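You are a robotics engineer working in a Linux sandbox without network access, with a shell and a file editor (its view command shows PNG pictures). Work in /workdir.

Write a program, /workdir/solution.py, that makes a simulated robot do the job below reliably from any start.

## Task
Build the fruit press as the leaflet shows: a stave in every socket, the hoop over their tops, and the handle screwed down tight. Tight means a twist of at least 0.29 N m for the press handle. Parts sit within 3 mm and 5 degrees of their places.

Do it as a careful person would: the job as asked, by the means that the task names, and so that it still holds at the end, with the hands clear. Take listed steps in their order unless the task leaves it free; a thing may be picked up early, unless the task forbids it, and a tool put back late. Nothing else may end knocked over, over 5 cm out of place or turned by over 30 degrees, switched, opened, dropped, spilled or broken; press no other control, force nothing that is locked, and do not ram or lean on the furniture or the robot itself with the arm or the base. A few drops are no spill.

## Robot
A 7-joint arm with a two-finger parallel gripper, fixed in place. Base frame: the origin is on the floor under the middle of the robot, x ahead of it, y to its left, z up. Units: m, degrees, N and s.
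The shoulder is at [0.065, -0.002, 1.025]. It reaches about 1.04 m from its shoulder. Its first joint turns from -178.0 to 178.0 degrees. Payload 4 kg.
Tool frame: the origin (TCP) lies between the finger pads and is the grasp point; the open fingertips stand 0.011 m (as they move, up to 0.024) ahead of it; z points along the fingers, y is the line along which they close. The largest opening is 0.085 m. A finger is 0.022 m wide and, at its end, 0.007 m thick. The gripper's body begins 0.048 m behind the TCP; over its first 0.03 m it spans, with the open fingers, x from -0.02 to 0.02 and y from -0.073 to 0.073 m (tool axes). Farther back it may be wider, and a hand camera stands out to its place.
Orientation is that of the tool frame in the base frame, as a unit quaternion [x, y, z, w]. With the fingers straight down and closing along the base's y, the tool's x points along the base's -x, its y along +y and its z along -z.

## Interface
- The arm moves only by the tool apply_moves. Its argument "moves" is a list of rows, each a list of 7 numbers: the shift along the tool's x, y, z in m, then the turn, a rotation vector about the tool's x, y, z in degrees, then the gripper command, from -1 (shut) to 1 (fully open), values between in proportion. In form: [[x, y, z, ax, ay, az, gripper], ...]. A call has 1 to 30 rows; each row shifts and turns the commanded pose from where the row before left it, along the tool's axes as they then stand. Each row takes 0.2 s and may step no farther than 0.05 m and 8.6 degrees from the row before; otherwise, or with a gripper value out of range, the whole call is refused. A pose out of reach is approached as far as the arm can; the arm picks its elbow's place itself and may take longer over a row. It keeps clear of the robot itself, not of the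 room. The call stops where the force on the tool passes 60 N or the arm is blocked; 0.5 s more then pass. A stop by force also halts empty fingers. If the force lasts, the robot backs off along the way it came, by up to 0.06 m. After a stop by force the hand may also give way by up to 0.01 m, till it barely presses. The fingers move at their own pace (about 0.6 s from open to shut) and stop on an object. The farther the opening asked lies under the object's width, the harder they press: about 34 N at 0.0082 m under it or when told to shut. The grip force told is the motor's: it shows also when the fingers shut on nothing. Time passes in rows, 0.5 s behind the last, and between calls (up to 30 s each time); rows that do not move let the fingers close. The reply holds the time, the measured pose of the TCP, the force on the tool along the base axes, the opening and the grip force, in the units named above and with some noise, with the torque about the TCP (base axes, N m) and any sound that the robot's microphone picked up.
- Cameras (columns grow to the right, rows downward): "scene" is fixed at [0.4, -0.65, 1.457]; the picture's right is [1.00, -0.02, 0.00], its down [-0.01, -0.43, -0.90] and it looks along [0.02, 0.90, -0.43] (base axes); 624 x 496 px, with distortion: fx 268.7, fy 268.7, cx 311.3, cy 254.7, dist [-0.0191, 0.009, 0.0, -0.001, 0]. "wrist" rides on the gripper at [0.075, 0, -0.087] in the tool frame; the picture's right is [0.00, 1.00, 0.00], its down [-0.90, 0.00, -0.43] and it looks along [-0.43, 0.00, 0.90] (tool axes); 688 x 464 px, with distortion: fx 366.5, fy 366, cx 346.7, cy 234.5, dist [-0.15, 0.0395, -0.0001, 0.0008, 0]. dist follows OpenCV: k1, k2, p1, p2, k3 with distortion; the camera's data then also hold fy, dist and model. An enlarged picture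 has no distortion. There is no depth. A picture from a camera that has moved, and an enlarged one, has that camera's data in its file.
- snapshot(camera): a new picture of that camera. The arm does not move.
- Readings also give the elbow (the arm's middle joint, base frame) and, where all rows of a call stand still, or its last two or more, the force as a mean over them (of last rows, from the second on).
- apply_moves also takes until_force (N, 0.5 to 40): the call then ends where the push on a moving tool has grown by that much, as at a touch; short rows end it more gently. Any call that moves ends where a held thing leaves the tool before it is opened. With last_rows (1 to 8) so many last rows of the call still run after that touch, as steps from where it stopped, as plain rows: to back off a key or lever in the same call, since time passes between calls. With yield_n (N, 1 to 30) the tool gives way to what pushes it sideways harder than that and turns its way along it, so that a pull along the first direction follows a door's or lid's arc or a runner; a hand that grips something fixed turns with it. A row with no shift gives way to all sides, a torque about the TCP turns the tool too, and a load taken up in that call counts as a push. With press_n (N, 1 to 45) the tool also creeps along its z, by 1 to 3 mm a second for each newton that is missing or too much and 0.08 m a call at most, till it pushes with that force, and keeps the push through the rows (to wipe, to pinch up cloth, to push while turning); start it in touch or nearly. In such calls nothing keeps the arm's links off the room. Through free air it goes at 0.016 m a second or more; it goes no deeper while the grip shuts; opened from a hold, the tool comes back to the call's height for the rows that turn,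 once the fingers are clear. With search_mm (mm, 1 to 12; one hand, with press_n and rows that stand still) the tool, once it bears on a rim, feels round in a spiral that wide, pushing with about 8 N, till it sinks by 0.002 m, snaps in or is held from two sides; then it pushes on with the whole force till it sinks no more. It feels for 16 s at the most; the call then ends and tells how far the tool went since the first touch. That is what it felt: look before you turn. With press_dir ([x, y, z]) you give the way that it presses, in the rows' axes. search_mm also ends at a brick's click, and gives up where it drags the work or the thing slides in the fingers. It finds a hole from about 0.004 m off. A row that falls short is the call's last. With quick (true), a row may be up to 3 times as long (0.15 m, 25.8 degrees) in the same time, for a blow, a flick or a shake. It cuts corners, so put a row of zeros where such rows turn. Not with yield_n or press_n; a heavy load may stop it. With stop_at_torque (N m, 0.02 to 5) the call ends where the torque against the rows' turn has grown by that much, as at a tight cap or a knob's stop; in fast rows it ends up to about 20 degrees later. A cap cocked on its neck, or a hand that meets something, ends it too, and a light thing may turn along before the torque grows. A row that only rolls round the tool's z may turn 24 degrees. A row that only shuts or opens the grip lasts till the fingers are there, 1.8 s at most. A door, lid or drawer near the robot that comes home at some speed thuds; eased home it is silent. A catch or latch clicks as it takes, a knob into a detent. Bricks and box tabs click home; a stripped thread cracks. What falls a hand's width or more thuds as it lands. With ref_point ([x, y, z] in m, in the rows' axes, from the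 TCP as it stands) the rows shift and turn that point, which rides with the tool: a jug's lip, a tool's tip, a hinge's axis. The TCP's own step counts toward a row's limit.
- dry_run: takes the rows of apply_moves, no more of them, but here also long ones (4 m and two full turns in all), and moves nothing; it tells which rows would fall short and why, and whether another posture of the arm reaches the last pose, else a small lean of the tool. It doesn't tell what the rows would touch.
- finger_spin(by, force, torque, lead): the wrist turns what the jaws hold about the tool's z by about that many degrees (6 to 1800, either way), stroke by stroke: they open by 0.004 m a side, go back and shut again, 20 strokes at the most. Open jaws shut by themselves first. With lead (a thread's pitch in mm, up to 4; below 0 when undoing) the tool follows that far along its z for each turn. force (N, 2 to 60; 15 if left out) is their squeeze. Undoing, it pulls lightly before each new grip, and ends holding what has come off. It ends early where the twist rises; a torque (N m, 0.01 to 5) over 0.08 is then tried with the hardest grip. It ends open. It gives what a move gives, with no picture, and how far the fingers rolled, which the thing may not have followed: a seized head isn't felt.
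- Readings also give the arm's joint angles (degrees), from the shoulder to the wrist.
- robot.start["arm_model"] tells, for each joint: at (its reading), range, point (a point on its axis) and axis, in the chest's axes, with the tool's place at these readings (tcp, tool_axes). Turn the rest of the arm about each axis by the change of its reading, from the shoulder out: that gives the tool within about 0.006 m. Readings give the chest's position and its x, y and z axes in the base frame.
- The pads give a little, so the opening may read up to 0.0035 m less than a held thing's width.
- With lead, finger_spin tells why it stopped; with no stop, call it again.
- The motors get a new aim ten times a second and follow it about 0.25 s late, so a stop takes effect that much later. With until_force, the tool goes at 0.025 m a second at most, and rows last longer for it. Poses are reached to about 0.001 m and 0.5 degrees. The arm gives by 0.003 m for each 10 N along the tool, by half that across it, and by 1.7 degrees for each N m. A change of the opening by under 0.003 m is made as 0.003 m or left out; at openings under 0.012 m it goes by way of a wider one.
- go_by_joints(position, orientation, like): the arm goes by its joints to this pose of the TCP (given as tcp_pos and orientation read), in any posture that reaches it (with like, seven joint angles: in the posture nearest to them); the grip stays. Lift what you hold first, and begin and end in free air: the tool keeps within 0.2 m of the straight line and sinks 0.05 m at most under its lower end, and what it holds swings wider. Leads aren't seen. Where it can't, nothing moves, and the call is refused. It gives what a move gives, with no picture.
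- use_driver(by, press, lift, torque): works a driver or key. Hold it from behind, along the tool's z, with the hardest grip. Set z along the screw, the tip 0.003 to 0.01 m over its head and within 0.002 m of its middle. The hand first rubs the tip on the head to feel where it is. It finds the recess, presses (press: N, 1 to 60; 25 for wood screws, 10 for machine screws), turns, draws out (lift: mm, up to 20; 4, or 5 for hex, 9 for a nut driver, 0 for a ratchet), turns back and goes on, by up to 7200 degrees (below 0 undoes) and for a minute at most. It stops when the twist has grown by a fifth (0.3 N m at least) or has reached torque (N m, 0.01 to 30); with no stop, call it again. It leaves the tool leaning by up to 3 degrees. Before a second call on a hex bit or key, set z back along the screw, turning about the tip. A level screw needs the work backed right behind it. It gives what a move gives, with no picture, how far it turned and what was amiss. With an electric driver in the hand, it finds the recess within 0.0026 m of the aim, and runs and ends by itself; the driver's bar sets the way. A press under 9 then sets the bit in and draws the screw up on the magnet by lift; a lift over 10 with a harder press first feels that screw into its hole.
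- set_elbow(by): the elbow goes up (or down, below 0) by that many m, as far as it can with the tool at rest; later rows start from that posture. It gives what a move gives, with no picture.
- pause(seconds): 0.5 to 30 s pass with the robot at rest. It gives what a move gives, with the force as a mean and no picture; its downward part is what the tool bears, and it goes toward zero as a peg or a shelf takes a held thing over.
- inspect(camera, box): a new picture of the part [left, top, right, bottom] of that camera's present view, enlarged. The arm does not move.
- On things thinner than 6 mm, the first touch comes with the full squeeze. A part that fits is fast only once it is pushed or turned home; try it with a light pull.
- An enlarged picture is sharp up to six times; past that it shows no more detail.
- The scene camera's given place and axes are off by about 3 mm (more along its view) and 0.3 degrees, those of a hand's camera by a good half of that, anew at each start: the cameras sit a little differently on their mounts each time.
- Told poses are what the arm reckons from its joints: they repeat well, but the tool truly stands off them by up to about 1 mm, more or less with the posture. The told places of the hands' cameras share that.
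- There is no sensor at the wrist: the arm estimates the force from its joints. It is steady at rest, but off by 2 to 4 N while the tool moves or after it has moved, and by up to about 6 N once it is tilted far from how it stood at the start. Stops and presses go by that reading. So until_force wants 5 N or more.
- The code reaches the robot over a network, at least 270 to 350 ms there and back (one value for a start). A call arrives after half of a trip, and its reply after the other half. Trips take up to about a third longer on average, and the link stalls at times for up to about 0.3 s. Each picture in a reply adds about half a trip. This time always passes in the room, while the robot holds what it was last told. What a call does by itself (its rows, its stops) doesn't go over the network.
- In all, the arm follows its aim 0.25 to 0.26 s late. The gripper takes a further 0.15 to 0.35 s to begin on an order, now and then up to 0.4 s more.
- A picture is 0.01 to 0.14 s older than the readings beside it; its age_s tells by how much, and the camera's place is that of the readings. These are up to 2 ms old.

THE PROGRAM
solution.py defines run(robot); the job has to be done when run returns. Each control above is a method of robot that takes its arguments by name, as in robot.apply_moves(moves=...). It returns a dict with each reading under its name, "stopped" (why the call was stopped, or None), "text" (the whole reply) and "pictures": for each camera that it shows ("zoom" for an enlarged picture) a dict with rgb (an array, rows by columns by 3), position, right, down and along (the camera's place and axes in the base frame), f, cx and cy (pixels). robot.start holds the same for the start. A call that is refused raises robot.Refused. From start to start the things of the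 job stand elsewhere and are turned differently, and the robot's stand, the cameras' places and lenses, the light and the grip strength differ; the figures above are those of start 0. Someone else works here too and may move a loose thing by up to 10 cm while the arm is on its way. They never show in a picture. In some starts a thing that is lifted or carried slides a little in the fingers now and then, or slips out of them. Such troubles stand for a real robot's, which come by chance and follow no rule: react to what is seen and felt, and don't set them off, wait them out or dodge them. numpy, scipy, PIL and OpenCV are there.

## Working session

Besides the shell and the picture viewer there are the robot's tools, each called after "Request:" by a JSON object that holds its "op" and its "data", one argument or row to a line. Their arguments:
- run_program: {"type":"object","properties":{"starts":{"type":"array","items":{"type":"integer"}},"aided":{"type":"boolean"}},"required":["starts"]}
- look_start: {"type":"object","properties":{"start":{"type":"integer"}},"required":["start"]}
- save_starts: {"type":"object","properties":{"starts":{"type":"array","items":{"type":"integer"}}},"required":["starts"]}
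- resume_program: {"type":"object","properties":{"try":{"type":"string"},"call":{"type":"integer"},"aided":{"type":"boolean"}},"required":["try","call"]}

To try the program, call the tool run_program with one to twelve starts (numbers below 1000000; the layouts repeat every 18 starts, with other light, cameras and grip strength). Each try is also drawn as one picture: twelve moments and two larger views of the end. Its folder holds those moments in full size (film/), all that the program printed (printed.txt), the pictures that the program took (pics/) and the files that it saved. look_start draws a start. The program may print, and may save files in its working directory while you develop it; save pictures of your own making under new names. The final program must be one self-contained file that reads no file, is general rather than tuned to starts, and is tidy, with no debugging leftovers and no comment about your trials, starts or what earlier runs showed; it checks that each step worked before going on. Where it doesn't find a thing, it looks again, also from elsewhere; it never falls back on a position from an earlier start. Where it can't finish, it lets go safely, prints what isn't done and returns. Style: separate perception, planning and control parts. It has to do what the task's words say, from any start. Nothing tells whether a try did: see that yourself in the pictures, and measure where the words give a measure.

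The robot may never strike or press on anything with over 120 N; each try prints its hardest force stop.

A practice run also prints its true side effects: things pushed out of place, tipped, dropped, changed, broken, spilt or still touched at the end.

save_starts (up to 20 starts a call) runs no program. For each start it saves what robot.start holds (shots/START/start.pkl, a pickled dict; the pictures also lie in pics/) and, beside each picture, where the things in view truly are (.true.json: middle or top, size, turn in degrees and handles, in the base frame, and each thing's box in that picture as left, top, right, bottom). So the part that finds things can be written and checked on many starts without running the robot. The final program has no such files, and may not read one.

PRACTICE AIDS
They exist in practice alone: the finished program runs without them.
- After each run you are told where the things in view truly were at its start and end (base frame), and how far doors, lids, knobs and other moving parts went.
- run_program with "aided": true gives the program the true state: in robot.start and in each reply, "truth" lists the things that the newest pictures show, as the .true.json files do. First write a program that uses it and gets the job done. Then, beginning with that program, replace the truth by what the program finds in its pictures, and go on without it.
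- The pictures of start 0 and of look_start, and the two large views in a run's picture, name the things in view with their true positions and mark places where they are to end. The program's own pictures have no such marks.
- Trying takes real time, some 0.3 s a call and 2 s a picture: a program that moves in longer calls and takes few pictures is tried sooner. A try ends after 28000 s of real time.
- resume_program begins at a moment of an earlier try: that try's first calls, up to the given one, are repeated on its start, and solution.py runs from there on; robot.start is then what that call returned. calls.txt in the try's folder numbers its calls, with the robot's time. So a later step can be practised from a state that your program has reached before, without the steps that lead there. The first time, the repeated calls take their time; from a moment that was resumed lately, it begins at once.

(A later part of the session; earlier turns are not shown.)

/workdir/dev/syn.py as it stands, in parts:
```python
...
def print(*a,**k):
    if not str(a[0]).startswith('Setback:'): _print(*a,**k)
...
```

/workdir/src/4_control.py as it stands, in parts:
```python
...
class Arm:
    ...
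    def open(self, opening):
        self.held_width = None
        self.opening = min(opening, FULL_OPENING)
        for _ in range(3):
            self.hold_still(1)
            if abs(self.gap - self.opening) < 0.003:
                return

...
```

Request:
{"op": "run_program", "data": {
  "starts": [90,91,92,93,94,95,96,97,98,99,100,101]
}}

```text
start 90: the program ran to its end; ended at 2843 s after 1092 calls; force stops 0; side effects: none; picture: runs/045_start90/film.png
truly, at the start (base frame, m): fruit press pan middle [0.612, 0.333, 0.843], turned 48.0 degrees; pressing plate middle [0.769, 0.22, 0.755], turned -46.0 degrees; pressing block middle [0.586, 0.124, 0.758], turned 15.0 degrees; pressing block middle [0.646, 0.038, 0.758], turned 32.0 degrees; pressing block middle [0.684, 0.168, 0.758], turned 115.0 degrees; thrust collar middle [0.378, 0.278, 0.746], turned -49.0 degrees; oak stave middle [0.418, 0.396, 0.746], turned -48.0 degrees; oak stave middle [0.331, 0.376, 0.746], turned -43.0 degrees; oak stave middle [0.282, 0.477, 0.746], turned -50.0 degrees; oak stave middle [0.216, 0.479, 0.746], turned -41.0 degrees; oak stave middle [0.214, 0.55, 0.746], turned -39.0 degrees; oak stave middle [0.168, 0.69, 0.746], turned -57.0 degrees; oak stave middle [0.507, 0.541, 0.746], turned -27.0 degrees; oak stave middle [0.422, 0.556, 0.746], turned -48.0 degrees; oak stave middle [0.399, 0.606, 0.746], turned -49.0 degrees; oak stave middle [0.352, 0.62, 0.746], turned -44.0 degrees
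truly, at the end (base frame, m): fruit press pan middle [0.612, 0.333, 0.843], turned 48.0 degrees; pressing plate middle [0.602, 0.341, 0.795], turned -26.0 degrees; pressing block middle [0.602, 0.34, 0.9], turned 77.0 degrees; pressing block middle [0.603, 0.341, 0.864], turned 133.0 degrees; thrust collar middle [0.378, 0.278, 0.746], turned -49.0 degrees; oak stave middle [0.545, 0.37, 0.843], turned 63.0 degrees; oak stave middle [0.539, 0.336, 0.842], turned 93.0 degrees; oak stave middle [0.551, 0.306, 0.843], turned -56.0 degrees; oak stave middle [0.667, 0.345, 0.843], turned -87.0 degrees; oak stave middle [0.632, 0.399, 0.843], turned -27.0 degrees; oak stave middle [0.599, 0.406, 0.843], turned 3.0 degrees; oak stave middle [0.606, 0.279, 0.843], turned 3.0 degrees; oak stave middle [0.636, 0.289, 0.843], turned -147.0 degrees; oak stave middle [0.566, 0.395, 0.843], turned 33.0 degrees; oak stave middle [0.657, 0.376, 0.843], turned 123.0 degrees; basket hoop middle [0.602, 0.347, 0.898], turned 60.0 degrees
Setback: the stave does not lie as it did.
Setback: the hoop is not seen in its place.
Setback: no hoop can be taken.
Setback: no hoop can be taken.
Setback: no hoop can be taken.
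Setback: no hoop can be taken.
Setback: no hoop can be taken.
Setback: no hoop can be taken.
Setback: no hoop can be taken.
Setback: no hoop can be taken.
Setback: no hoop can be taken.
Setback: no hoop can be taken.
Setback: no hoop can be taken.
Stopped: no hoop can be taken. Not done: 1 x hoop, 1 x collar, 1 x handle, tightening the handle.

start 91: the program ran to its end; ended at 1415 s after 658 calls; force stops 0; side effects: none; picture: runs/045_start91/film.png
truly, at the start (base frame, m): fruit press pan middle [0.525, 0.324, 0.843], turned -47.0 degrees; pressing plate middle [0.704, 0.23, 0.755], turned -53.0 degrees; pressing block middle [0.623, 0.079, 0.758], turned 71.0 degrees; pressing block middle [0.602, 0.171, 0.758], turned 115.0 degrees; pressing block middle [0.763, -0.1, 0.758], turned 70.0 degrees; thrust collar middle [0.564, 0.026, 0.746], turned -23.0 degrees; oak stave middle [0.306, 0.345, 0.746], turned -45.0 degrees; oak stave middle [0.293, 0.407, 0.746], turned -31.0 degrees; oak stave middle [0.243, 0.449, 0.746], turned -54.0 degrees; oak stave middle [0.186, 0.475, 0.746], turned -48.0 degrees; oak stave middle [0.153, 0.511, 0.746], turned -45.0 degrees; oak stave middle [0.134, 0.66, 0.746], turned -40.0 degrees; oak stave middle [0.458, 0.501, 0.746], turned -61.0 degrees; oak stave middle [0.408, 0.539, 0.746], turned -38.0 degrees; oak stave middle [0.369, 0.571, 0.746], turned -44.0 degrees; oak stave middle [0.364, 0.647, 0.746], turned -40.0 degrees
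truly, at the end (base frame, m): fruit press pan middle [0.525, 0.324, 0.843], turned -47.0 degrees; pressing plate middle [0.535, 0.333, 0.795], turned -13.0 degrees; pressing block middle [0.534, 0.332, 0.864], turned 132.0 degrees; pressing block middle [0.535, 0.332, 0.9], turned 156.0 degrees; thrust collar middle [0.534, 0.331, 0.924], turned 9.0 degrees; oak stave middle [0.48, 0.366, 0.842], turned 58.0 degrees; oak stave middle [0.5, 0.278, 0.842], turned 148.0 degrees; oak stave middle [0.568, 0.386, 0.842], turned 148.0 degrees; oak stave middle [0.531, 0.269, 0.842], turned 178.0 degrees; oak stave middle [0.478, 0.303, 0.842], turned -62.0 degrees; oak stave middle [0.47, 0.335, 0.842], turned -92.0 degrees; oak stave middle [0.588, 0.298, 0.842], turned -122.0 degrees; oak stave middle [0.598, 0.33, 0.842], turned 88.0 degrees; oak stave middle [0.591, 0.362, 0.842], turned 118.0 degrees; oak stave middle [0.504, 0.389, 0.842], turned 28.0 degrees; oak stave middle [0.537, 0.397, 0.842], turned -2.0 degrees
Setback: a part slipped out of the fingers.
Setback: a part slipped out of the fingers.
Setback: a part slipped out of the fingers.
The press is built and its handle is tight.

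start 92: the program ran to its end; ended at 1413 s after 645 calls; force stops 0; side effects: none; picture: runs/045_start92/film.png
truly, at the start (base frame, m): fruit press pan middle [0.581, 0.014, 0.843], turned -88.0 degrees; pressing plate middle [0.495, -0.181, 0.755], turned 37.0 degrees; pressing block middle [0.505, -0.378, 0.758], turned 158.0 degrees; pressing block middle [0.398, -0.355, 0.758], turned -87.0 degrees; pressing block middle [0.365, -0.242, 0.758], turned -136.0 degrees; thrust collar middle [0.467, -0.286, 0.746], turned -100.0 degrees; oak stave middle [0.424, 0.181, 0.746], turned -86.0 degrees; oak stave middle [0.439, 0.235, 0.746], turned -82.0 degrees; oak stave middle [0.404, 0.301, 0.746], turned -90.0 degrees; oak stave middle [0.448, 0.354, 0.746], turned -93.0 degrees; oak stave middle [0.435, 0.402, 0.746], turned -95.0 degrees; oak stave middle [0.523, 0.523, 0.746], turned -100.0 degrees; oak stave middle [0.612, 0.167, 0.746], turned -89.0 degrees; oak stave middle [0.582, 0.228, 0.746], turned -83.0 degrees; oak stave middle [0.582, 0.276, 0.746], turned -92.0 degrees; oak stave middle [0.653, 0.326, 0.746], turned -84.0 degrees
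truly, at the end (base frame, m): fruit press pan middle [0.581, 0.014, 0.843], turned -88.0 degrees; pressing plate middle [0.593, 0.016, 0.795], turned 41.0 degrees; pressing block middle [0.593, 0.016, 0.828], turned -170.0 degrees; pressing block middle [0.593, 0.016, 0.9], turned -40.0 degrees; pressing block middle [0.593, 0.016, 0.864], turned -116.0 degrees; thrust collar middle [0.592, 0.016, 0.924], turned -53.0 degrees; oak stave middle [0.574, 0.076, 0.842], turned -163.0 degrees; oak stave middle [0.607, 0.077, 0.842], turned -13.0 degrees; oak stave middle [0.654, 0.034, 0.842], turned 107.0 degrees; oak stave middle [0.532, -0.004, 0.842], turned 107.0 degrees; oak stave middle [0.531, 0.028, 0.842], turned -103.0 degrees; oak stave middle [0.545, 0.058, 0.842], turned 47.0 degrees; oak stave middle [0.549, -0.032, 0.842], turned -43.0 degrees; oak stave middle [0.611, -0.046, 0.842], turned 17.0 degrees; oak stave middle [0.64, -0.029, 0.842], turned 47.0 degrees; oak stave middle [0.655, 0.0, 0.842], turned 77.0 degrees
Setback: the stave does not lie as it did.
Setback: a part slipped out of the fingers.
Setback: a part slipped out of the fingers.
The press is built and its handle is tight.

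start 93: the program ran to its end; ended at 1312 s after 621 calls; force stops 0; side effects: none; picture: runs/045_start93/film.png
truly, at the start (base frame, m): fruit press pan middle [0.631, 0.01, 0.843], turned -88.0 degrees; pressing plate middle [0.585, -0.184, 0.755], turned 95.0 degrees; pressing block middle [0.468, -0.395, 0.758], turned 59.0 degrees; pressing block middle [0.43, -0.149, 0.758], turned 144.0 degrees; pressing block middle [0.438, -0.234, 0.758], turned 143.0 degrees; thrust collar middle [0.435, -0.317, 0.746], turned 11.0 degrees; oak stave middle [0.49, 0.174, 0.746], turned -117.0 degrees; oak stave middle [0.475, 0.238, 0.746], turned -90.0 degrees; oak stave middle [0.493, 0.287, 0.746], turned -88.0 degrees; oak stave middle [0.483, 0.343, 0.746], turned -82.0 degrees; oak stave middle [0.478, 0.402, 0.746], turned -87.0 degrees; oak stave middle [0.464, 0.474, 0.746], turned -95.0 degrees; oak stave middle [0.687, 0.163, 0.746], turned -74.0 degrees; oak stave middle [0.639, 0.243, 0.746], turned -96.0 degrees; oak stave middle [0.641, 0.295, 0.746], turned -98.0 degrees; oak stave middle [0.638, 0.344, 0.746], turned -92.0 degrees
truly, at the end (base frame, m): fruit press pan middle [0.631, 0.01, 0.843], turned -88.0 degrees; pressing plate middle [0.642, 0.01, 0.795], turned 112.0 degrees; pressing block middle [0.642, 0.01, 0.9], turned 120.0 degrees; pressing block middle [0.643, 0.01, 0.864], turned 119.0 degrees; pressing block middle [0.643, 0.009, 0.828], turned 145.0 degrees; thrust collar middle [0.643, 0.01, 0.924], turned 50.0 degrees; oak stave middle [0.661, -0.051, 0.842], turned -163.0 degrees; oak stave middle [0.704, 0.028, 0.842], turned 107.0 degrees; oak stave middle [0.687, 0.057, 0.842], turned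 137.0 degrees; oak stave middle [0.58, 0.025, 0.842], turned 77.0 degrees; oak stave middle [0.596, 0.054, 0.842], turned 47.0 degrees; oak stave middle [0.624, 0.072, 0.842], turned -163.0 degrees; oak stave middle [0.69, -0.034, 0.842], turned 47.0 degrees; oak stave middle [0.599, -0.037, 0.842], turned -43.0 degrees; oak stave middle [0.581, -0.008, 0.842], turned 107.0 degrees; oak stave middle [0.628, -0.052, 0.842], turned -13.0 degrees
Setback: the stave does not lie as it did.
The press is built and its handle is tight.

start 94: the program ran to its end; ended at 1295 s after 591 calls; force stops 0; side effects: none; picture: runs/045_start94/film.png
truly, at the start (base frame, m): fruit press pan middle [0.614, 0.024, 0.843], turned -90.0 degrees; pressing plate middle [0.637, -0.193, 0.755], turned -103.0 degrees; pressing block middle [0.464, -0.169, 0.758], turned -100.0 degrees; pressing block middle [0.539, -0.347, 0.758], turned 173.0 degrees; pressing block middle [0.625, -0.352, 0.758], turned 137.0 degrees; thrust collar middle [0.456, -0.252, 0.746], turned -62.0 degrees; oak stave middle [0.486, 0.178, 0.746], turned -90.0 degrees; oak stave middle [0.455, 0.232, 0.746], turned -95.0 degrees; oak stave middle [0.473, 0.282, 0.746], turned -93.0 degrees; oak stave middle [0.458, 0.339, 0.746], turned -94.0 degrees; oak stave middle [0.449, 0.398, 0.746], turned -91.0 degrees; oak stave middle [0.535, 0.508, 0.746], turned -71.0 degrees; oak stave middle [0.671, 0.163, 0.746], turned -98.0 degrees; oak stave middle [0.662, 0.239, 0.746], turned -95.0 degrees; oak stave middle [0.628, 0.294, 0.746], turned -94.0 degrees; oak stave middle [0.617, 0.347, 0.746], turned -93.0 degrees
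truly, at the end (base frame, m): fruit press pan middle [0.614, 0.024, 0.843], turned -90.0 degrees; pressing plate middle [0.627, 0.025, 0.795], turned -101.0 degrees; pressing block middle [0.627, 0.024, 0.864], turned 155.0 degrees; pressing block middle [0.627, 0.024, 0.9], turned 156.0 degrees; thrust collar middle [0.627, 0.024, 0.924], turned -26.0 degrees; oak stave middle [0.672, 0.07, 0.842], turned 135.0 degrees; oak stave middle [0.688, 0.04, 0.842], turned -75.0 degrees; oak stave middle [0.609, -0.037, 0.842], turned -15.0 degrees; oak stave middle [0.581, -0.021, 0.842], turned -45.0 degrees; oak stave middle [0.61, 0.086, 0.842], turned 15.0 degrees; oak stave middle [0.642, -0.038, 0.842], turned 15.0 degrees; oak stave middle [0.671, -0.021, 0.842], turned 45.0 degrees; oak stave middle [0.565, 0.041, 0.842], turned 75.0 degrees; oak stave middle [0.564, 0.008, 0.842], turned 105.0 degrees; oak stave middle [0.581, 0.07, 0.842], turned 45.0 degrees; basket hoop middle [0.627, 0.023, 0.898], turned -118.0 degrees
The press is built and its handle is tight.

start 95: the program ran to its end; ended at 1550 s after 704 calls; force stops 0; side effects: none; picture: runs/045_start95/film.png
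truly, at the start (base frame, m): fruit press pan middle [0.634, -0.198, 0.843], turned 90.0 degrees; pressing plate middle [0.729, -0.426, 0.755], turned -92.0 degrees; pressing block middle [0.544, -0.418, 0.758], turned -91.0 degrees; pressing block middle [0.522, -0.682, 0.758], turned -143.0 degrees; pressing block middle [0.6, -0.563, 0.758], turned 176.0 degrees; thrust collar middle [0.583, -0.502, 0.746], turned 94.0 degrees; oak stave middle [0.53, -0.062, 0.746], turned -98.0 degrees; oak stave middle [0.522, -0.001, 0.746], turned -89.0 degrees; oak stave middle [0.51, 0.041, 0.746], turned -89.0 degrees; oak stave middle [0.494, 0.091, 0.746], turned -83.0 degrees; oak stave middle [0.522, 0.153, 0.746], turned -94.0 degrees; oak stave middle [0.617, 0.267, 0.746], turned -114.0 degrees; oak stave middle [0.707, -0.068, 0.746], turned -86.0 degrees; oak stave middle [0.721, -0.023, 0.746], turned -93.0 degrees; oak stave middle [0.678, 0.045, 0.746], turned -83.0 degrees; oak stave middle [0.696, 0.09, 0.746], turned -89.0 degrees
truly, at the end (base frame, m): fruit press pan middle [0.634, -0.198, 0.843], turned 90.0 degrees; pressing plate middle [0.623, -0.199, 0.795], turned -48.0 degrees; pressing block middle [0.623, -0.199, 0.9], turned -36.0 degrees; pressing block middle [0.622, -0.198, 0.864], turned -138.0 degrees; thrust collar middle [0.622, -0.198, 0.924], turned 74.0 degrees; oak stave middle [0.577, -0.243, 0.842], turned 135.0 degrees; oak stave middle [0.684, -0.215, 0.842], turned 75.0 degrees; oak stave middle [0.684, -0.181, 0.842], turned -75.0 degrees; oak stave middle [0.605, -0.137, 0.842], turned -165.0 degrees; oak stave middle [0.638, -0.136, 0.842], turned -15.0 degrees; oak stave middle [0.606, -0.26, 0.842], turned -15.0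 degrees; oak stave middle [0.561, -0.216, 0.842], turned 105.0 degrees; oak stave middle [0.56, -0.182, 0.842], turned 75.0 degrees; oak stave middle [0.639, -0.26, 0.842], turned -165.0 degrees; basket hoop middle [0.623, -0.197, 0.898], turned 136.0 degrees; press handle middle [0.622, -0.198, 0.944], turned 45.0 degrees
Setback: a part slipped out of the fingers.
Setback: a part slipped out of the fingers.
Setback: a part slipped out of the fingers.
Setback: a part slipped out of the fingers.
Setback: the stave does not lie as it did.
The press is built and its handle is tight.

start 96: the program ran to its end; ended at 1343 s after 617 calls; force stops 0; side effects: none; picture: runs/045_start96/film.png
truly, at the start (base frame, m): fruit press pan middle [0.641, 0.139, 0.843], turned -92.0 degrees; pressing plate middle [0.689, -0.072, 0.755], turned -177.0 degrees; pressing block middle [0.558, -0.08, 0.758], turned 72.0 degrees; pressing block middle [0.436, 0.207, 0.758], turned -102.0 degrees; pressing block middle [0.501, -0.248, 0.758], turned 116.0 degrees; thrust collar middle [0.483, -0.157, 0.746], turned 56.0 degrees; oak stave middle [0.486, 0.276, 0.746], turned -82.0 degrees; oak stave middle [0.479, 0.343, 0.746], turned -84.0 degrees; oak stave middle [0.443, 0.397, 0.746], turned -91.0 degrees; oak stave middle [0.454, 0.444, 0.746], turned -86.0 degrees; oak stave middle [0.45, 0.503, 0.746], turned -87.0 degrees; oak stave middle [0.487, 0.564, 0.746], turned -100.0 degrees; oak stave middle [0.678, 0.293, 0.746], turned -94.0 degrees; oak stave middle [0.696, 0.344, 0.746], turned -84.0 degrees; oak stave middle [0.64, 0.391, 0.746], turned -91.0 degrees; oak stave middle [0.611, 0.438, 0.746], turned -87.0 degrees
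truly, at the end (base frame, m): fruit press pan middle [0.641, 0.139, 0.843], turned -92.0 degrees; pressing plate middle [0.653, 0.139, 0.795], turned 173.0 degrees; pressing block middle [0.653, 0.139, 0.864], turned 37.0 degrees; pressing block middle [0.654, 0.139, 0.828], turned -134.0 degrees; pressing block middle [0.654, 0.139, 0.9], turned 134.0 degrees; thrust collar middle [0.654, 0.139, 0.924], turned 83.0 degrees; oak stave middle [0.668, 0.077, 0.842], turned -167.0 degrees; oak stave middle [0.715, 0.154, 0.842], turned 103.0 degrees; oak stave middle [0.592, 0.157, 0.842], turned -107.0 degrees; oak stave middle [0.609, 0.185, 0.842], turned 43.0 degrees; oak stave middle [0.607, 0.095, 0.842], turned -47.0 degrees; oak stave middle [0.591, 0.124, 0.842], turned 103.0 degrees; oak stave middle [0.634, 0.077, 0.842], turned -17.0 degrees; oak stave middle [0.697, 0.092, 0.842], turned 43.0 degrees; oak stave middle [0.699, 0.182, 0.842], turned 133.0 degrees; oak stave middle [0.671, 0.2, 0.842], turned -17.0 degrees
Setback: the block does not lie as it did.
The press is built and its handle is tight.

start 97: the program ran to its end; ended at 1764 s after 796 calls; force stops 0; side effects: none; picture: runs/045_start97/film.png
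truly, at the start (base frame, m): fruit press pan middle [0.637, -0.049, 0.843], turned -89.0 degrees; pressing plate middle [0.603, -0.302, 0.755], turned -52.0 degrees; pressing block middle [0.436, -0.431, 0.758], turned -41.0 degrees; pressing block middle [0.444, -0.348, 0.758], turned -69.0 degrees; pressing block middle [0.407, -0.151, 0.758], turned 110.0 degrees; thrust collar middle [0.555, -0.194, 0.746], turned 170.0 degrees; oak stave middle [0.47, 0.092, 0.746], turned -98.0 degrees; oak stave middle [0.464, 0.146, 0.746], turned -87.0 degrees; oak stave middle [0.466, 0.191, 0.746], turned -87.0 degrees; oak stave middle [0.453, 0.234, 0.746], turned -92.0 degrees; oak stave middle [0.467, 0.283, 0.746], turned -96.0 degrees; oak stave middle [0.495, 0.348, 0.746], turned -98.0 degrees; oak stave middle [0.678, 0.082, 0.746], turned -91.0 degrees; oak stave middle [0.679, 0.132, 0.746], turned -92.0 degrees; oak stave middle [0.632, 0.191, 0.746], turned -101.0 degrees; oak stave middle [0.614, 0.247, 0.746], turned -94.0 degrees
truly, at the end (base frame, m): fruit press pan middle [0.637, -0.049, 0.843], turned -89.0 degrees; pressing plate middle [0.649, -0.049, 0.795], turned -17.0 degrees; pressing block middle [0.65, -0.049, 0.864], turned 17.0 degrees; pressing block middle [0.649, -0.049, 0.828], turned -11.0 degrees; pressing block middle [0.65, -0.05, 0.9], turned 105.0 degrees; thrust collar middle [0.65, -0.049, 0.924], turned -177.0 degrees; oak stave middle [0.633, -0.111, 0.842], turned -14.0 degrees; oak stave middle [0.604, -0.004, 0.842], turned 46.0 degrees; oak stave middle [0.631, 0.013, 0.842], turned 16.0 degrees; oak stave middle [0.604, -0.095, 0.842], turned 136.0 degrees; oak stave middle [0.665, 0.013, 0.842], turned 166.0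 degrees; oak stave middle [0.694, -0.003, 0.842], turned 136.0 degrees; oak stave middle [0.711, -0.064, 0.842], turned 75.0 degrees; oak stave middle [0.587, -0.066, 0.842], turned 106.0 degrees; oak stave middle [0.666, -0.111, 0.842], turned -164.0 degrees; oak stave middle [0.587, -0.033, 0.842], turned -104.0 degrees
Setback: a part slipped out of the fingers.
Setback: a part slipped out of the fingers.
Setback: a part slipped out of the fingers.
Setback: a part slipped out of the fingers.
Setback: a part slipped out of the fingers.
Setback: a part slipped out of the fingers.
Setback: a part slipped out of the fingers.
The press is built and its handle is tight.

start 98: the program ran to its end; ended at 1292 s after 596 calls; force stops 0; side effects: none; picture: runs/045_start98/film.png
truly, at the start (base frame, m): fruit press pan middle [0.656, 0.158, 0.843], turned -44.0 degrees; pressing plate middle [0.872, 0.072, 0.755], turned -15.0 degrees; pressing block middle [0.746, -0.135, 0.758], turned -152.0 degrees; pressing block middle [0.855, -0.12, 0.758], turned 79.0 degrees; pressing block middle [0.788, -0.049, 0.758], turned 82.0 degrees; thrust collar middle [0.674, -0.04, 0.746], turned -15.0 degrees; oak stave middle [0.504, 0.2, 0.746], turned -41.0 degrees; oak stave middle [0.418, 0.203, 0.746], turned -44.0 degrees; oak stave middle [0.415, 0.272, 0.746], turned -47.0 degrees; oak stave middle [0.389, 0.308, 0.746], turned -44.0 degrees; oak stave middle [0.329, 0.316, 0.746], turned -36.0 degrees; oak stave middle [0.281, 0.381, 0.746], turned -53.0 degrees; oak stave middle [0.634, 0.334, 0.746], turned -55.0 degrees; oak stave middle [0.551, 0.325, 0.746], turned -49.0 degrees; oak stave middle [0.53, 0.386, 0.746], turned -51.0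 degrees; oak stave middle [0.488, 0.414, 0.746], turned -41.0 degrees
truly, at the end (base frame, m): fruit press pan middle [0.656, 0.158, 0.843], turned -45.0 degrees; pressing plate middle [0.665, 0.167, 0.795], turned 28.0 degrees; pressing block middle [0.664, 0.167, 0.9], turned 150.0 degrees; pressing block middle [0.665, 0.168, 0.864], turned 110.0 degrees; thrust collar middle [0.664, 0.166, 0.924], turned 3.0 degrees; oak stave middle [0.72, 0.135, 0.842], turned 61.0 degrees; oak stave middle [0.665, 0.103, 0.842], turned 0.0 degrees; oak stave middle [0.61, 0.134, 0.842], turned 121.0 degrees; oak stave middle [0.601, 0.166, 0.842], turned 90.0 degrees; oak stave middle [0.609, 0.198, 0.842], turned -119.0 degrees; oak stave middle [0.697, 0.112, 0.842], turned -150.0 degrees; oak stave middle [0.634, 0.111, 0.842], turned -30.0 degrees; oak stave middle [0.729, 0.167, 0.842], turned 91.0 degrees; oak stave middle [0.664, 0.231, 0.842], turned -180.0 degrees; oak stave middle [0.632, 0.222, 0.842], turned -150.0 degrees; oak stave middle [0.72, 0.199, 0.842], turned 120.0 degrees
The press is built and its handle is tight.

start 99: the program ran to its end; ended at 1261 s after 611 calls; force stops 0; side effects: none; picture: runs/045_start99/film.png
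truly, at the start (base frame, m): fruit press pan middle [0.488, 0.324, 0.843], turned -52.0 degrees; pressing plate middle [0.675, 0.221, 0.755], turned -40.0 degrees; pressing block middle [0.51, 0.111, 0.758], turned 17.0 degrees; pressing block middle [0.652, 0.064, 0.758], turned -32.0 degrees; pressing block middle [0.727, 0.008, 0.758], turned 32.0 degrees; thrust collar middle [0.719, 0.103, 0.746], turned -96.0 degrees; oak stave middle [0.261, 0.323, 0.746], turned -42.0 degrees; oak stave middle [0.232, 0.362, 0.746], turned -40.0 degrees; oak stave middle [0.194, 0.403, 0.746], turned -42.0 degrees; oak stave middle [0.171, 0.445, 0.746], turned -42.0 degrees; oak stave middle [0.112, 0.465, 0.746], turned -46.0 degrees; oak stave middle [0.065, 0.515, 0.746], turned -73.0 degrees; oak stave middle [0.385, 0.437, 0.746], turned -36.0 degrees; oak stave middle [0.398, 0.532, 0.746], turned -40.0 degrees; oak stave middle [0.323, 0.533, 0.746], turned -50.0 degrees; oak stave middle [0.28, 0.571, 0.746], turned -46.0 degrees
truly, at the end (base frame, m): fruit press pan middle [0.488, 0.324, 0.843], turned -52.0 degrees; pressing plate middle [0.497, 0.332, 0.795], turned -17.0 degrees; pressing block middle [0.498, 0.332, 0.864], turned -9.0 degrees; pressing block middle [0.498, 0.332, 0.9], turned 70.0 degrees; thrust collar middle [0.497, 0.331, 0.924], turned -68.0 degrees; oak stave middle [0.434, 0.339, 0.842], turned -97.0 degrees; oak stave middle [0.447, 0.37, 0.842], turned -127.0 degrees; oak stave middle [0.489, 0.268, 0.842], turned 173.0 degrees; oak stave middle [0.522, 0.273, 0.842], turned -157.0 degrees; oak stave middle [0.506, 0.395, 0.842], turned 173.0 degrees; oak stave middle [0.537, 0.382, 0.842], turned -38.0 degrees; oak stave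 middle [0.557, 0.356, 0.842], turned 113.0 degrees; oak stave middle [0.561, 0.324, 0.842], turned 83.0 degrees; oak stave middle [0.548, 0.293, 0.842], turned -127.0 degrees; oak stave middle [0.459, 0.281, 0.842], turned 143.0 degrees; oak stave middle [0.439, 0.307, 0.842], turned 113.0 degrees
The press is built and its handle is tight.

start 100: the program ran to its end; ended at 1446 s after 675 calls; force stops 0; side effects: none; picture: runs/045_start100/film.png
truly, at the start (base frame, m): fruit press pan middle [0.571, 0.038, 0.843], turned -96.0 degrees; pressing plate middle [0.628, -0.175, 0.755], turned 155.0 degrees; pressing block middle [0.503, -0.131, 0.758], turned -84.0 degrees; pressing block middle [0.428, -0.333, 0.758], turned 148.0 degrees; pressing block middle [0.373, -0.166, 0.758], turned -86.0 degrees; thrust collar middle [0.385, -0.077, 0.746], turned 40.0 degrees; oak stave middle [0.414, 0.183, 0.746], turned -96.0 degrees; oak stave middle [0.438, 0.237, 0.746], turned -90.0 degrees; oak stave middle [0.398, 0.285, 0.746], turned -91.0 degrees; oak stave middle [0.448, 0.341, 0.746], turned -78.0 degrees; oak stave middle [0.423, 0.397, 0.746], turned -87.0 degrees; oak stave middle [0.542, 0.521, 0.746], turned -76.0 degrees; oak stave middle [0.592, 0.195, 0.746], turned -89.0 degrees; oak stave middle [0.582, 0.252, 0.746], turned -90.0 degrees; oak stave middle [0.609, 0.294, 0.746], turned -88.0 degrees; oak stave middle [0.602, 0.34, 0.746], turned -88.0 degrees
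truly, at the end (base frame, m): fruit press pan middle [0.571, 0.038, 0.843], turned -96.0 degrees; pressing plate middle [0.583, 0.037, 0.795], turned -166.0 degrees; pressing block middle [0.583, 0.037, 0.9], turned -161.0 degrees; pressing block middle [0.583, 0.038, 0.864], turned -93.0 degrees; thrust collar middle [0.583, 0.038, 0.924], turned 123.0 degrees; oak stave middle [0.623, -0.013, 0.842], turned 39.0 degrees; oak stave middle [0.533, -0.003, 0.842], turned 129.0 degrees; oak stave middle [0.52, 0.026, 0.842], turned -81.0 degrees; oak stave middle [0.605, 0.097, 0.842], turned 159.0 degrees; oak stave middle [0.632, 0.077, 0.842], turned 129.0 degrees; oak stave middle [0.572, 0.1, 0.842], turned 10.0 degrees; oak stave middle [0.593, -0.026, 0.842], turned -171.0 degrees; oak stave middle [0.523, 0.06, 0.842], turned -111.0 degrees; oak stave middle [0.542, 0.086, 0.842], turned 39.0 degrees; oak stave middle [0.56, -0.022, 0.842], turned -21.0 degrees; oak stave middle [0.646, 0.047, 0.842], turned 99.0 degrees
Setback: a part slipped out of the fingers.
Setback: the stave does not lie as it did.
Setback: a part slipped out of the fingers.
The press is built and its handle is tight.

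start 101: the program ran to its end; ended at 1409 s after 650 calls; force stops 0; side effects: none; picture: runs/045_start101/film.png
truly, at the start (base frame, m): fruit press pan middle [0.418, 0.487, 0.843], turned -46.0 degrees; pressing plate middle [0.562, 0.333, 0.755], turned -168.0 degrees; pressing block middle [0.445, 0.259, 0.758], turned -87.0 degrees; pressing block middle [0.345, 0.33, 0.758], turned 151.0 degrees; pressing block middle [0.669, 0.033, 0.758], turned -90.0 degrees; thrust collar middle [0.508, 0.222, 0.746], turned 41.0 degrees; oak stave middle [0.215, 0.487, 0.746], turned -53.0 degrees; oak stave middle [0.175, 0.514, 0.746], turned -45.0 degrees; oak stave middle [0.127, 0.536, 0.746], turned -35.0 degrees; oak stave middle [0.101, 0.599, 0.746], turned -49.0 degrees; oak stave middle [0.045, 0.618, 0.746], turned -43.0 degrees; oak stave middle [0.0, 0.686, 0.746], turned -82.0 degrees; oak stave middle [0.36, 0.632, 0.746], turned -47.0 degrees; oak stave middle [0.332, 0.668, 0.746], turned -41.0 degrees; oak stave middle [0.283, 0.688, 0.746], turned -46.0 degrees; oak stave middle [0.226, 0.711, 0.746], turned -42.0 degrees
truly, at the end (base frame, m): fruit press pan middle [0.418, 0.487, 0.843], turned -46.0 degrees; pressing plate middle [0.427, 0.495, 0.795], turned -154.0 degrees; pressing block middle [0.426, 0.495, 0.828], turned -105.0 degrees; pressing block middle [0.427, 0.494, 0.864], turned 119.0 degrees; pressing block middle [0.426, 0.495, 0.9], turned -30.0 degrees; thrust collar middle [0.426, 0.495, 0.924], turned 72.0 degrees; oak stave middle [0.482, 0.462, 0.842], turned -121.0 degrees; oak stave middle [0.483, 0.526, 0.842], turned -61.0 degrees; oak stave middle [0.459, 0.55, 0.842], turned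 -31.0 degrees; oak stave middle [0.425, 0.431, 0.842], turned 179.0 degrees; oak stave middle [0.372, 0.528, 0.842], turned -121.0 degrees; oak stave middle [0.394, 0.44, 0.842], turned -31.0 degrees; oak stave middle [0.458, 0.439, 0.842], turned -151.0 degrees; oak stave middle [0.396, 0.551, 0.842], turned -151.0 degrees; oak stave middle [0.491, 0.494, 0.842], turned 89.0 degrees; oak stave middle [0.428, 0.56, 0.842], turned 179.0 degrees
Setback: the stave does not lie as it did.
Setback: the stave does not lie as it did.
The press is built and its handle is tight.
```

```bash
cd /workdir && cp solution.py final_v2.py && ls runs/045_start90 && ls runs/045_start90/pics | wc -l && grep -n "" runs/045_start90/calls.txt | sed -n '520,600p' | cut -c1-260
```

```text
calls.txt
film
film.png
pics
printed.txt
solution.py
842
520:520 1129.5 s go_by_joints
521:521 1129.9 s snapshot
522:522 1132.4 s go_by_joints
523:523 1132.7 s snapshot
524:524 1139.6 s go_by_joints
525:525 1140.0 s snapshot
526:526 1143.9 s go_by_joints
527:527 1144.3 s snapshot
528:528 1158.0 s go_by_joints
529:529 1158.3 s snapshot
530:530 1165.4 s go_by_joints
531:531 1165.8 s snapshot
532:532 1169.4 s go_by_joints
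533:533 1169.7 s snapshot
534:534 1176.6 s go_by_joints
535:535 1176.9 s snapshot
536:536 1180.9 s go_by_joints
537:537 1181.2 s snapshot
538:538 1186.0 s go_by_joints
539:539 1186.3 s snapshot
540:540 1188.6 s go_by_joints
541:541 1188.9 s snapshot
542:542 1203.5 s go_by_joints
543:543 1203.8 s snapshot
544:544 1206.6 s go_by_joints
545:545 1207.0 s snapshot
546:546 1211.1 s go_by_joints
547:547 1211.5 s snapshot
548:548 1226.1 s go_by_joints
549:549 1226.4 s snapshot
550:550 1229.1 s go_by_joints
551:551 1229.5 s snapshot
552:552 1234.7 s go_by_joints
553:553 1235.1 s snapshot
554:554 1238.1 s go_by_joints
555:555 1238.4 s snapshot
556:556 1242.2 s go_by_joints
557:557 1242.5 s snapshot
558:558 1256.2 s go_by_joints
559:559 1256.6 s snapshot
560:560 1262.4 s go_by_joints
561:561 1262.7 s snapshot
562:562 1265.0 s go_by_joints
563:563 1265.3 s snapshot
564:564 1268.4 s go_by_joints
565:565 1268.7 s snapshot
566:566 1272.3 s go_by_joints
567:567 1272.6 s snapshot
568:568 1275.2 s go_by_joints
569:569 1275.5 s snapshot
570:570 1278.1 s go_by_joints
571:571 1278.4 s snapshot
572:572 1285.4 s go_by_joints
573:573 1285.7 s snapshot
574:574 1289.5 s go_by_joints
575:575 1289.8 s snapshot
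576:576 1303.6 s go_by_joints
577:577 1304.0 s snapshot
578:578 1311.3 s go_by_joints
579:579 1311.6 s snapshot
580:580 1314.6 s go_by_joints
581:581 1314.9 s snapshot
582:582 1321.9 s go_by_joints
583:583 1322.2 s snapshot
584:584 1326.2 s go_by_joints
585:585 1326.5 s snapshot
586:586 1331.2 s go_by_joints
587:587 1331.5 s snapshot
588:588 1333.9 s go_by_joints
589:589 1334.3 s snapshot
590:590 1348.9 s go_by_joints
591:591 1349.2 s snapshot
592:592 1352.0 s go_by_joints
593:593 1352.3 s snapshot
594:594 1356.5 s go_by_joints
595:595 1356.8 s snapshot
596:596 1371.4 s go_by_joints
597:597 1371.7 s snapshot
598:598 1374.5 s go_by_joints
599:599 1374.8 s snapshot
600:600 1380.2 s go_by_joints
```

View /workdir/runs/045_start90/film.png

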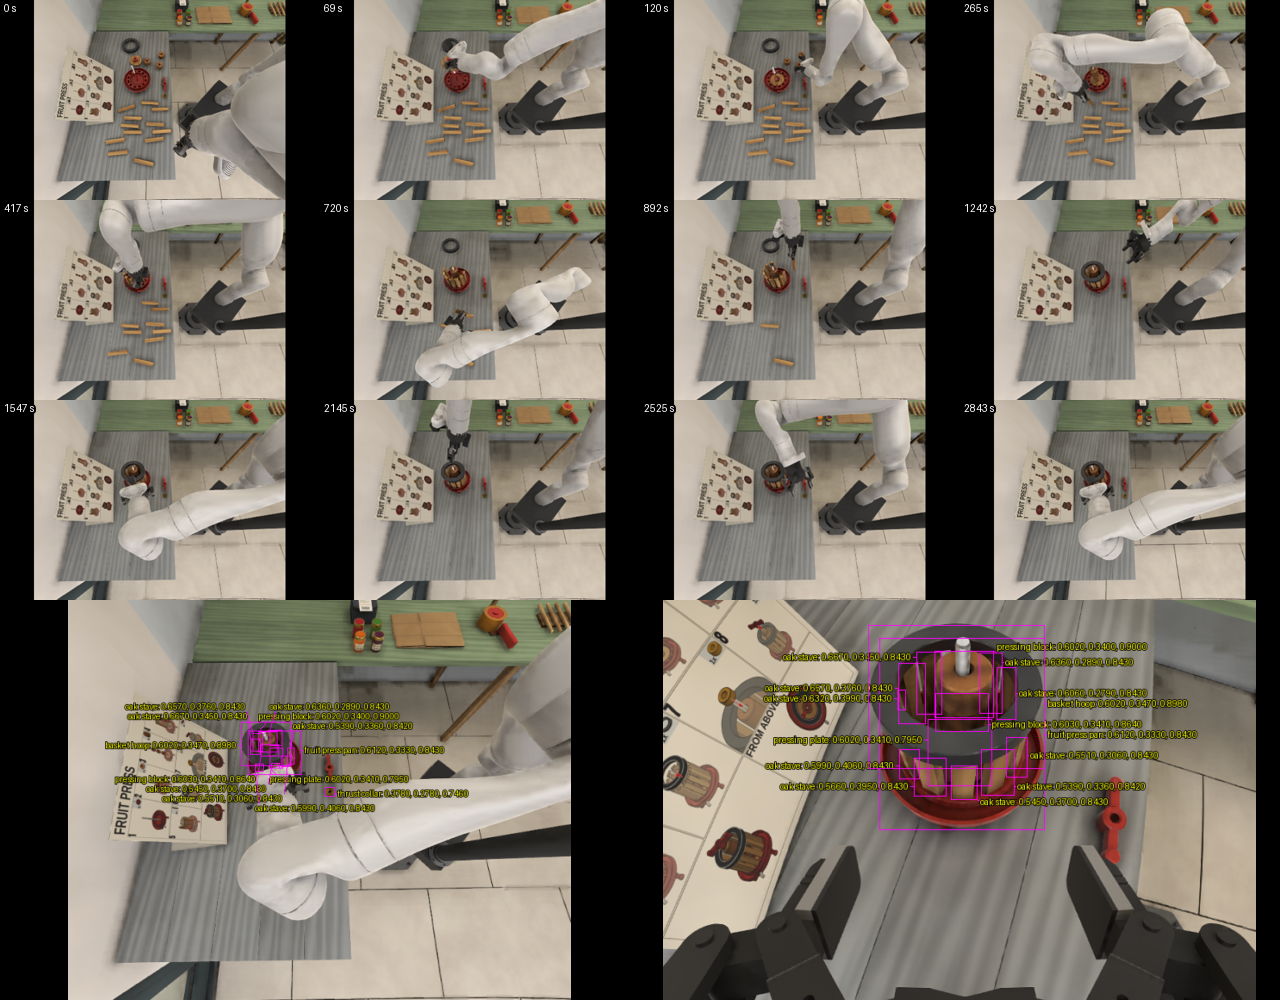

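```bash
cd /workdir && sed -n '495,522p' runs/045_start90/calls.txt | cut -c1-260; ls runs/045_start90/pics | sed -n '1,3p'; python3 - <<'EOF'
import glob,json,os
fs=sorted(glob.glob('/workdir/runs/045_start90/pics/*.json'))
print(len(fs)); print(open(fs[10]).read()[:800])
for f in fs[120:150]:
    d=json.load(open(f)); print(os.path.basename(f), d.get('position'), d.get('along'), d.get('time_s'))
EOF
```

```text
495 1059.7 s apply_moves
496 1077.1 s apply_moves
497 1078.2 s apply_moves
498 1080.4 s apply_moves
499 1081.9 s apply_moves
500 1084.0 s apply_moves
501 1084.3 s snapshot
502 1086.5 s go_by_joints
503 1088.5 s apply_moves
504 1089.7 s go_by_joints
505 1090.0 s snapshot
506 1093.5 s go_by_joints
507 1093.9 s snapshot
508 1097.6 s go_by_joints
509 1097.9 s snapshot
510 1111.6 s go_by_joints
511 1112.0 s snapshot
512 1117.0 s go_by_joints
513 1117.3 s snapshot
514 1119.6 s go_by_joints
515 1119.9 s snapshot
516 1122.9 s go_by_joints
517 1123.2 s snapshot
518 1126.7 s go_by_joints
519 1127.0 s snapshot
520 1129.5 s go_by_joints
521 1129.9 s snapshot
522 1132.4 s go_by_joints
000_scene.json
000_scene.png
000_wrist.json
421
{"position": [0.5524, 0.4218, 1.0014], "right": [-0.8453, -0.5343, -0.0019], "down": [-0.5121, 0.8111, -0.2826], "along": [0.1525, -0.2379, -0.9593], "f": 521.0, "cx": 341.4, "cy": 284.8, "age_s": 0.095}
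145_wrist.json [0.3707, 0.5265, 0.825] [0.9653, -0.261, 0.0066] None
153_wrist.json [0.5194, 0.5636, 1.0114] [-0.1136, -0.414, -0.9032] None
157_wrist.json [0.5193, 0.5618, 1.0] [-0.122, -0.4134, -0.9024] None
160_wrist.json [0.6987, 0.3764, 1.0336] [-0.3466, 0.2188, -0.9122] None
166_wrist.json [0.6988, 0.3628, 1.0361] [-0.3912, 0.199, -0.8986] None
171_wrist.json [0.392, 0.5286, 0.9264] [0.2483, 0.2254, -0.9422] None
175_wrist.json [0.3925, 0.5281, 0.922] [0.2481, 0.2255, -0.9422] None
179_wrist.json [0.3091, 0.486, 0.8678] [0.9114, 0.2445, -0.3313] None
186_wrist.json [0.4205, 0.5935, 1.012] [0.1113, -0.4163, -0.9024] None
191_wrist.json [0.4197, 0.5927, 1.0002] [0.1026, -0.4183, -0.9025] None
194_wrist.json [0.6633, 0.4226, 1.0351] [-0.3901, 0.004, -0.9208] None
200_wrist.json [0.6747, 0.4076, 1.0352] [-0.4353, -0.0199, -0.9001] None
204_wrist.json [0.3891, 0.7312, 0.9245] [0.042, 0.0638, -0.997] None
208_wrist.json [0.3892, 0.7299, 0.9222] [0.042, 0.0633, -0.9971] None
212_wrist.json [0.3088, 0.556, 0.8349] [0.9627, -0.2594, -0.0769] None
219_wrist.json [0.4588, 0.5939, 1.0109] [-0.1082, -0.4179, -0.902] None
224_wrist.json [0.458, 0.592, 1.0001] [-0.1118, -0.4174, -0.9018] None
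227_wrist.json [0.6179, 0.4523, 1.032] [-0.3587, -0.237, -0.9029] None
232_wrist.json [0.6303, 0.4352, 1.0357] [-0.3649, -0.2429, -0.8988] None
237_wrist.json [0.4043, 0.3825, 0.926] [0.1184, 0.1091, -0.9869] None
241_wrist.json [0.4038, 0.3818, 0.9225] [0.123, 0.1134, -0.9859] None
244_wrist.json [0.3331, 0.4611, 0.8465] [0.9865, -0.0014, -0.1638] None
252_wrist.json [0.4688, 0.5366, 1.0115] [0.0049, -0.4305, -0.9025] None
256_wrist.json [0.4699, 0.5351, 1.0001] [-0.0095, -0.4312, -0.9022] None
259_wrist.json [0.5593, 0.4447, 1.0314] [-0.1894, -0.3869, -0.9024] None
265_wrist.json [0.5795, 0.4366, 1.0381] [-0.1943, -0.3915, -0.8994] None
269_wrist.json [0.3248, 0.3692, 0.9246] [0.0568, 0.0567, -0.9967] None
273_wrist.json [0.3261, 0.37, 0.922] [0.0561, 0.0555, -0.9968] None
279_wrist.json [0.3047, 0.4907, 0.8351] [0.997, -0.0001, -0.0783] None
286_wrist.json [0.4393, 0.566, 1.0114] [0.0035, -0.4289, -0.9034] None
```

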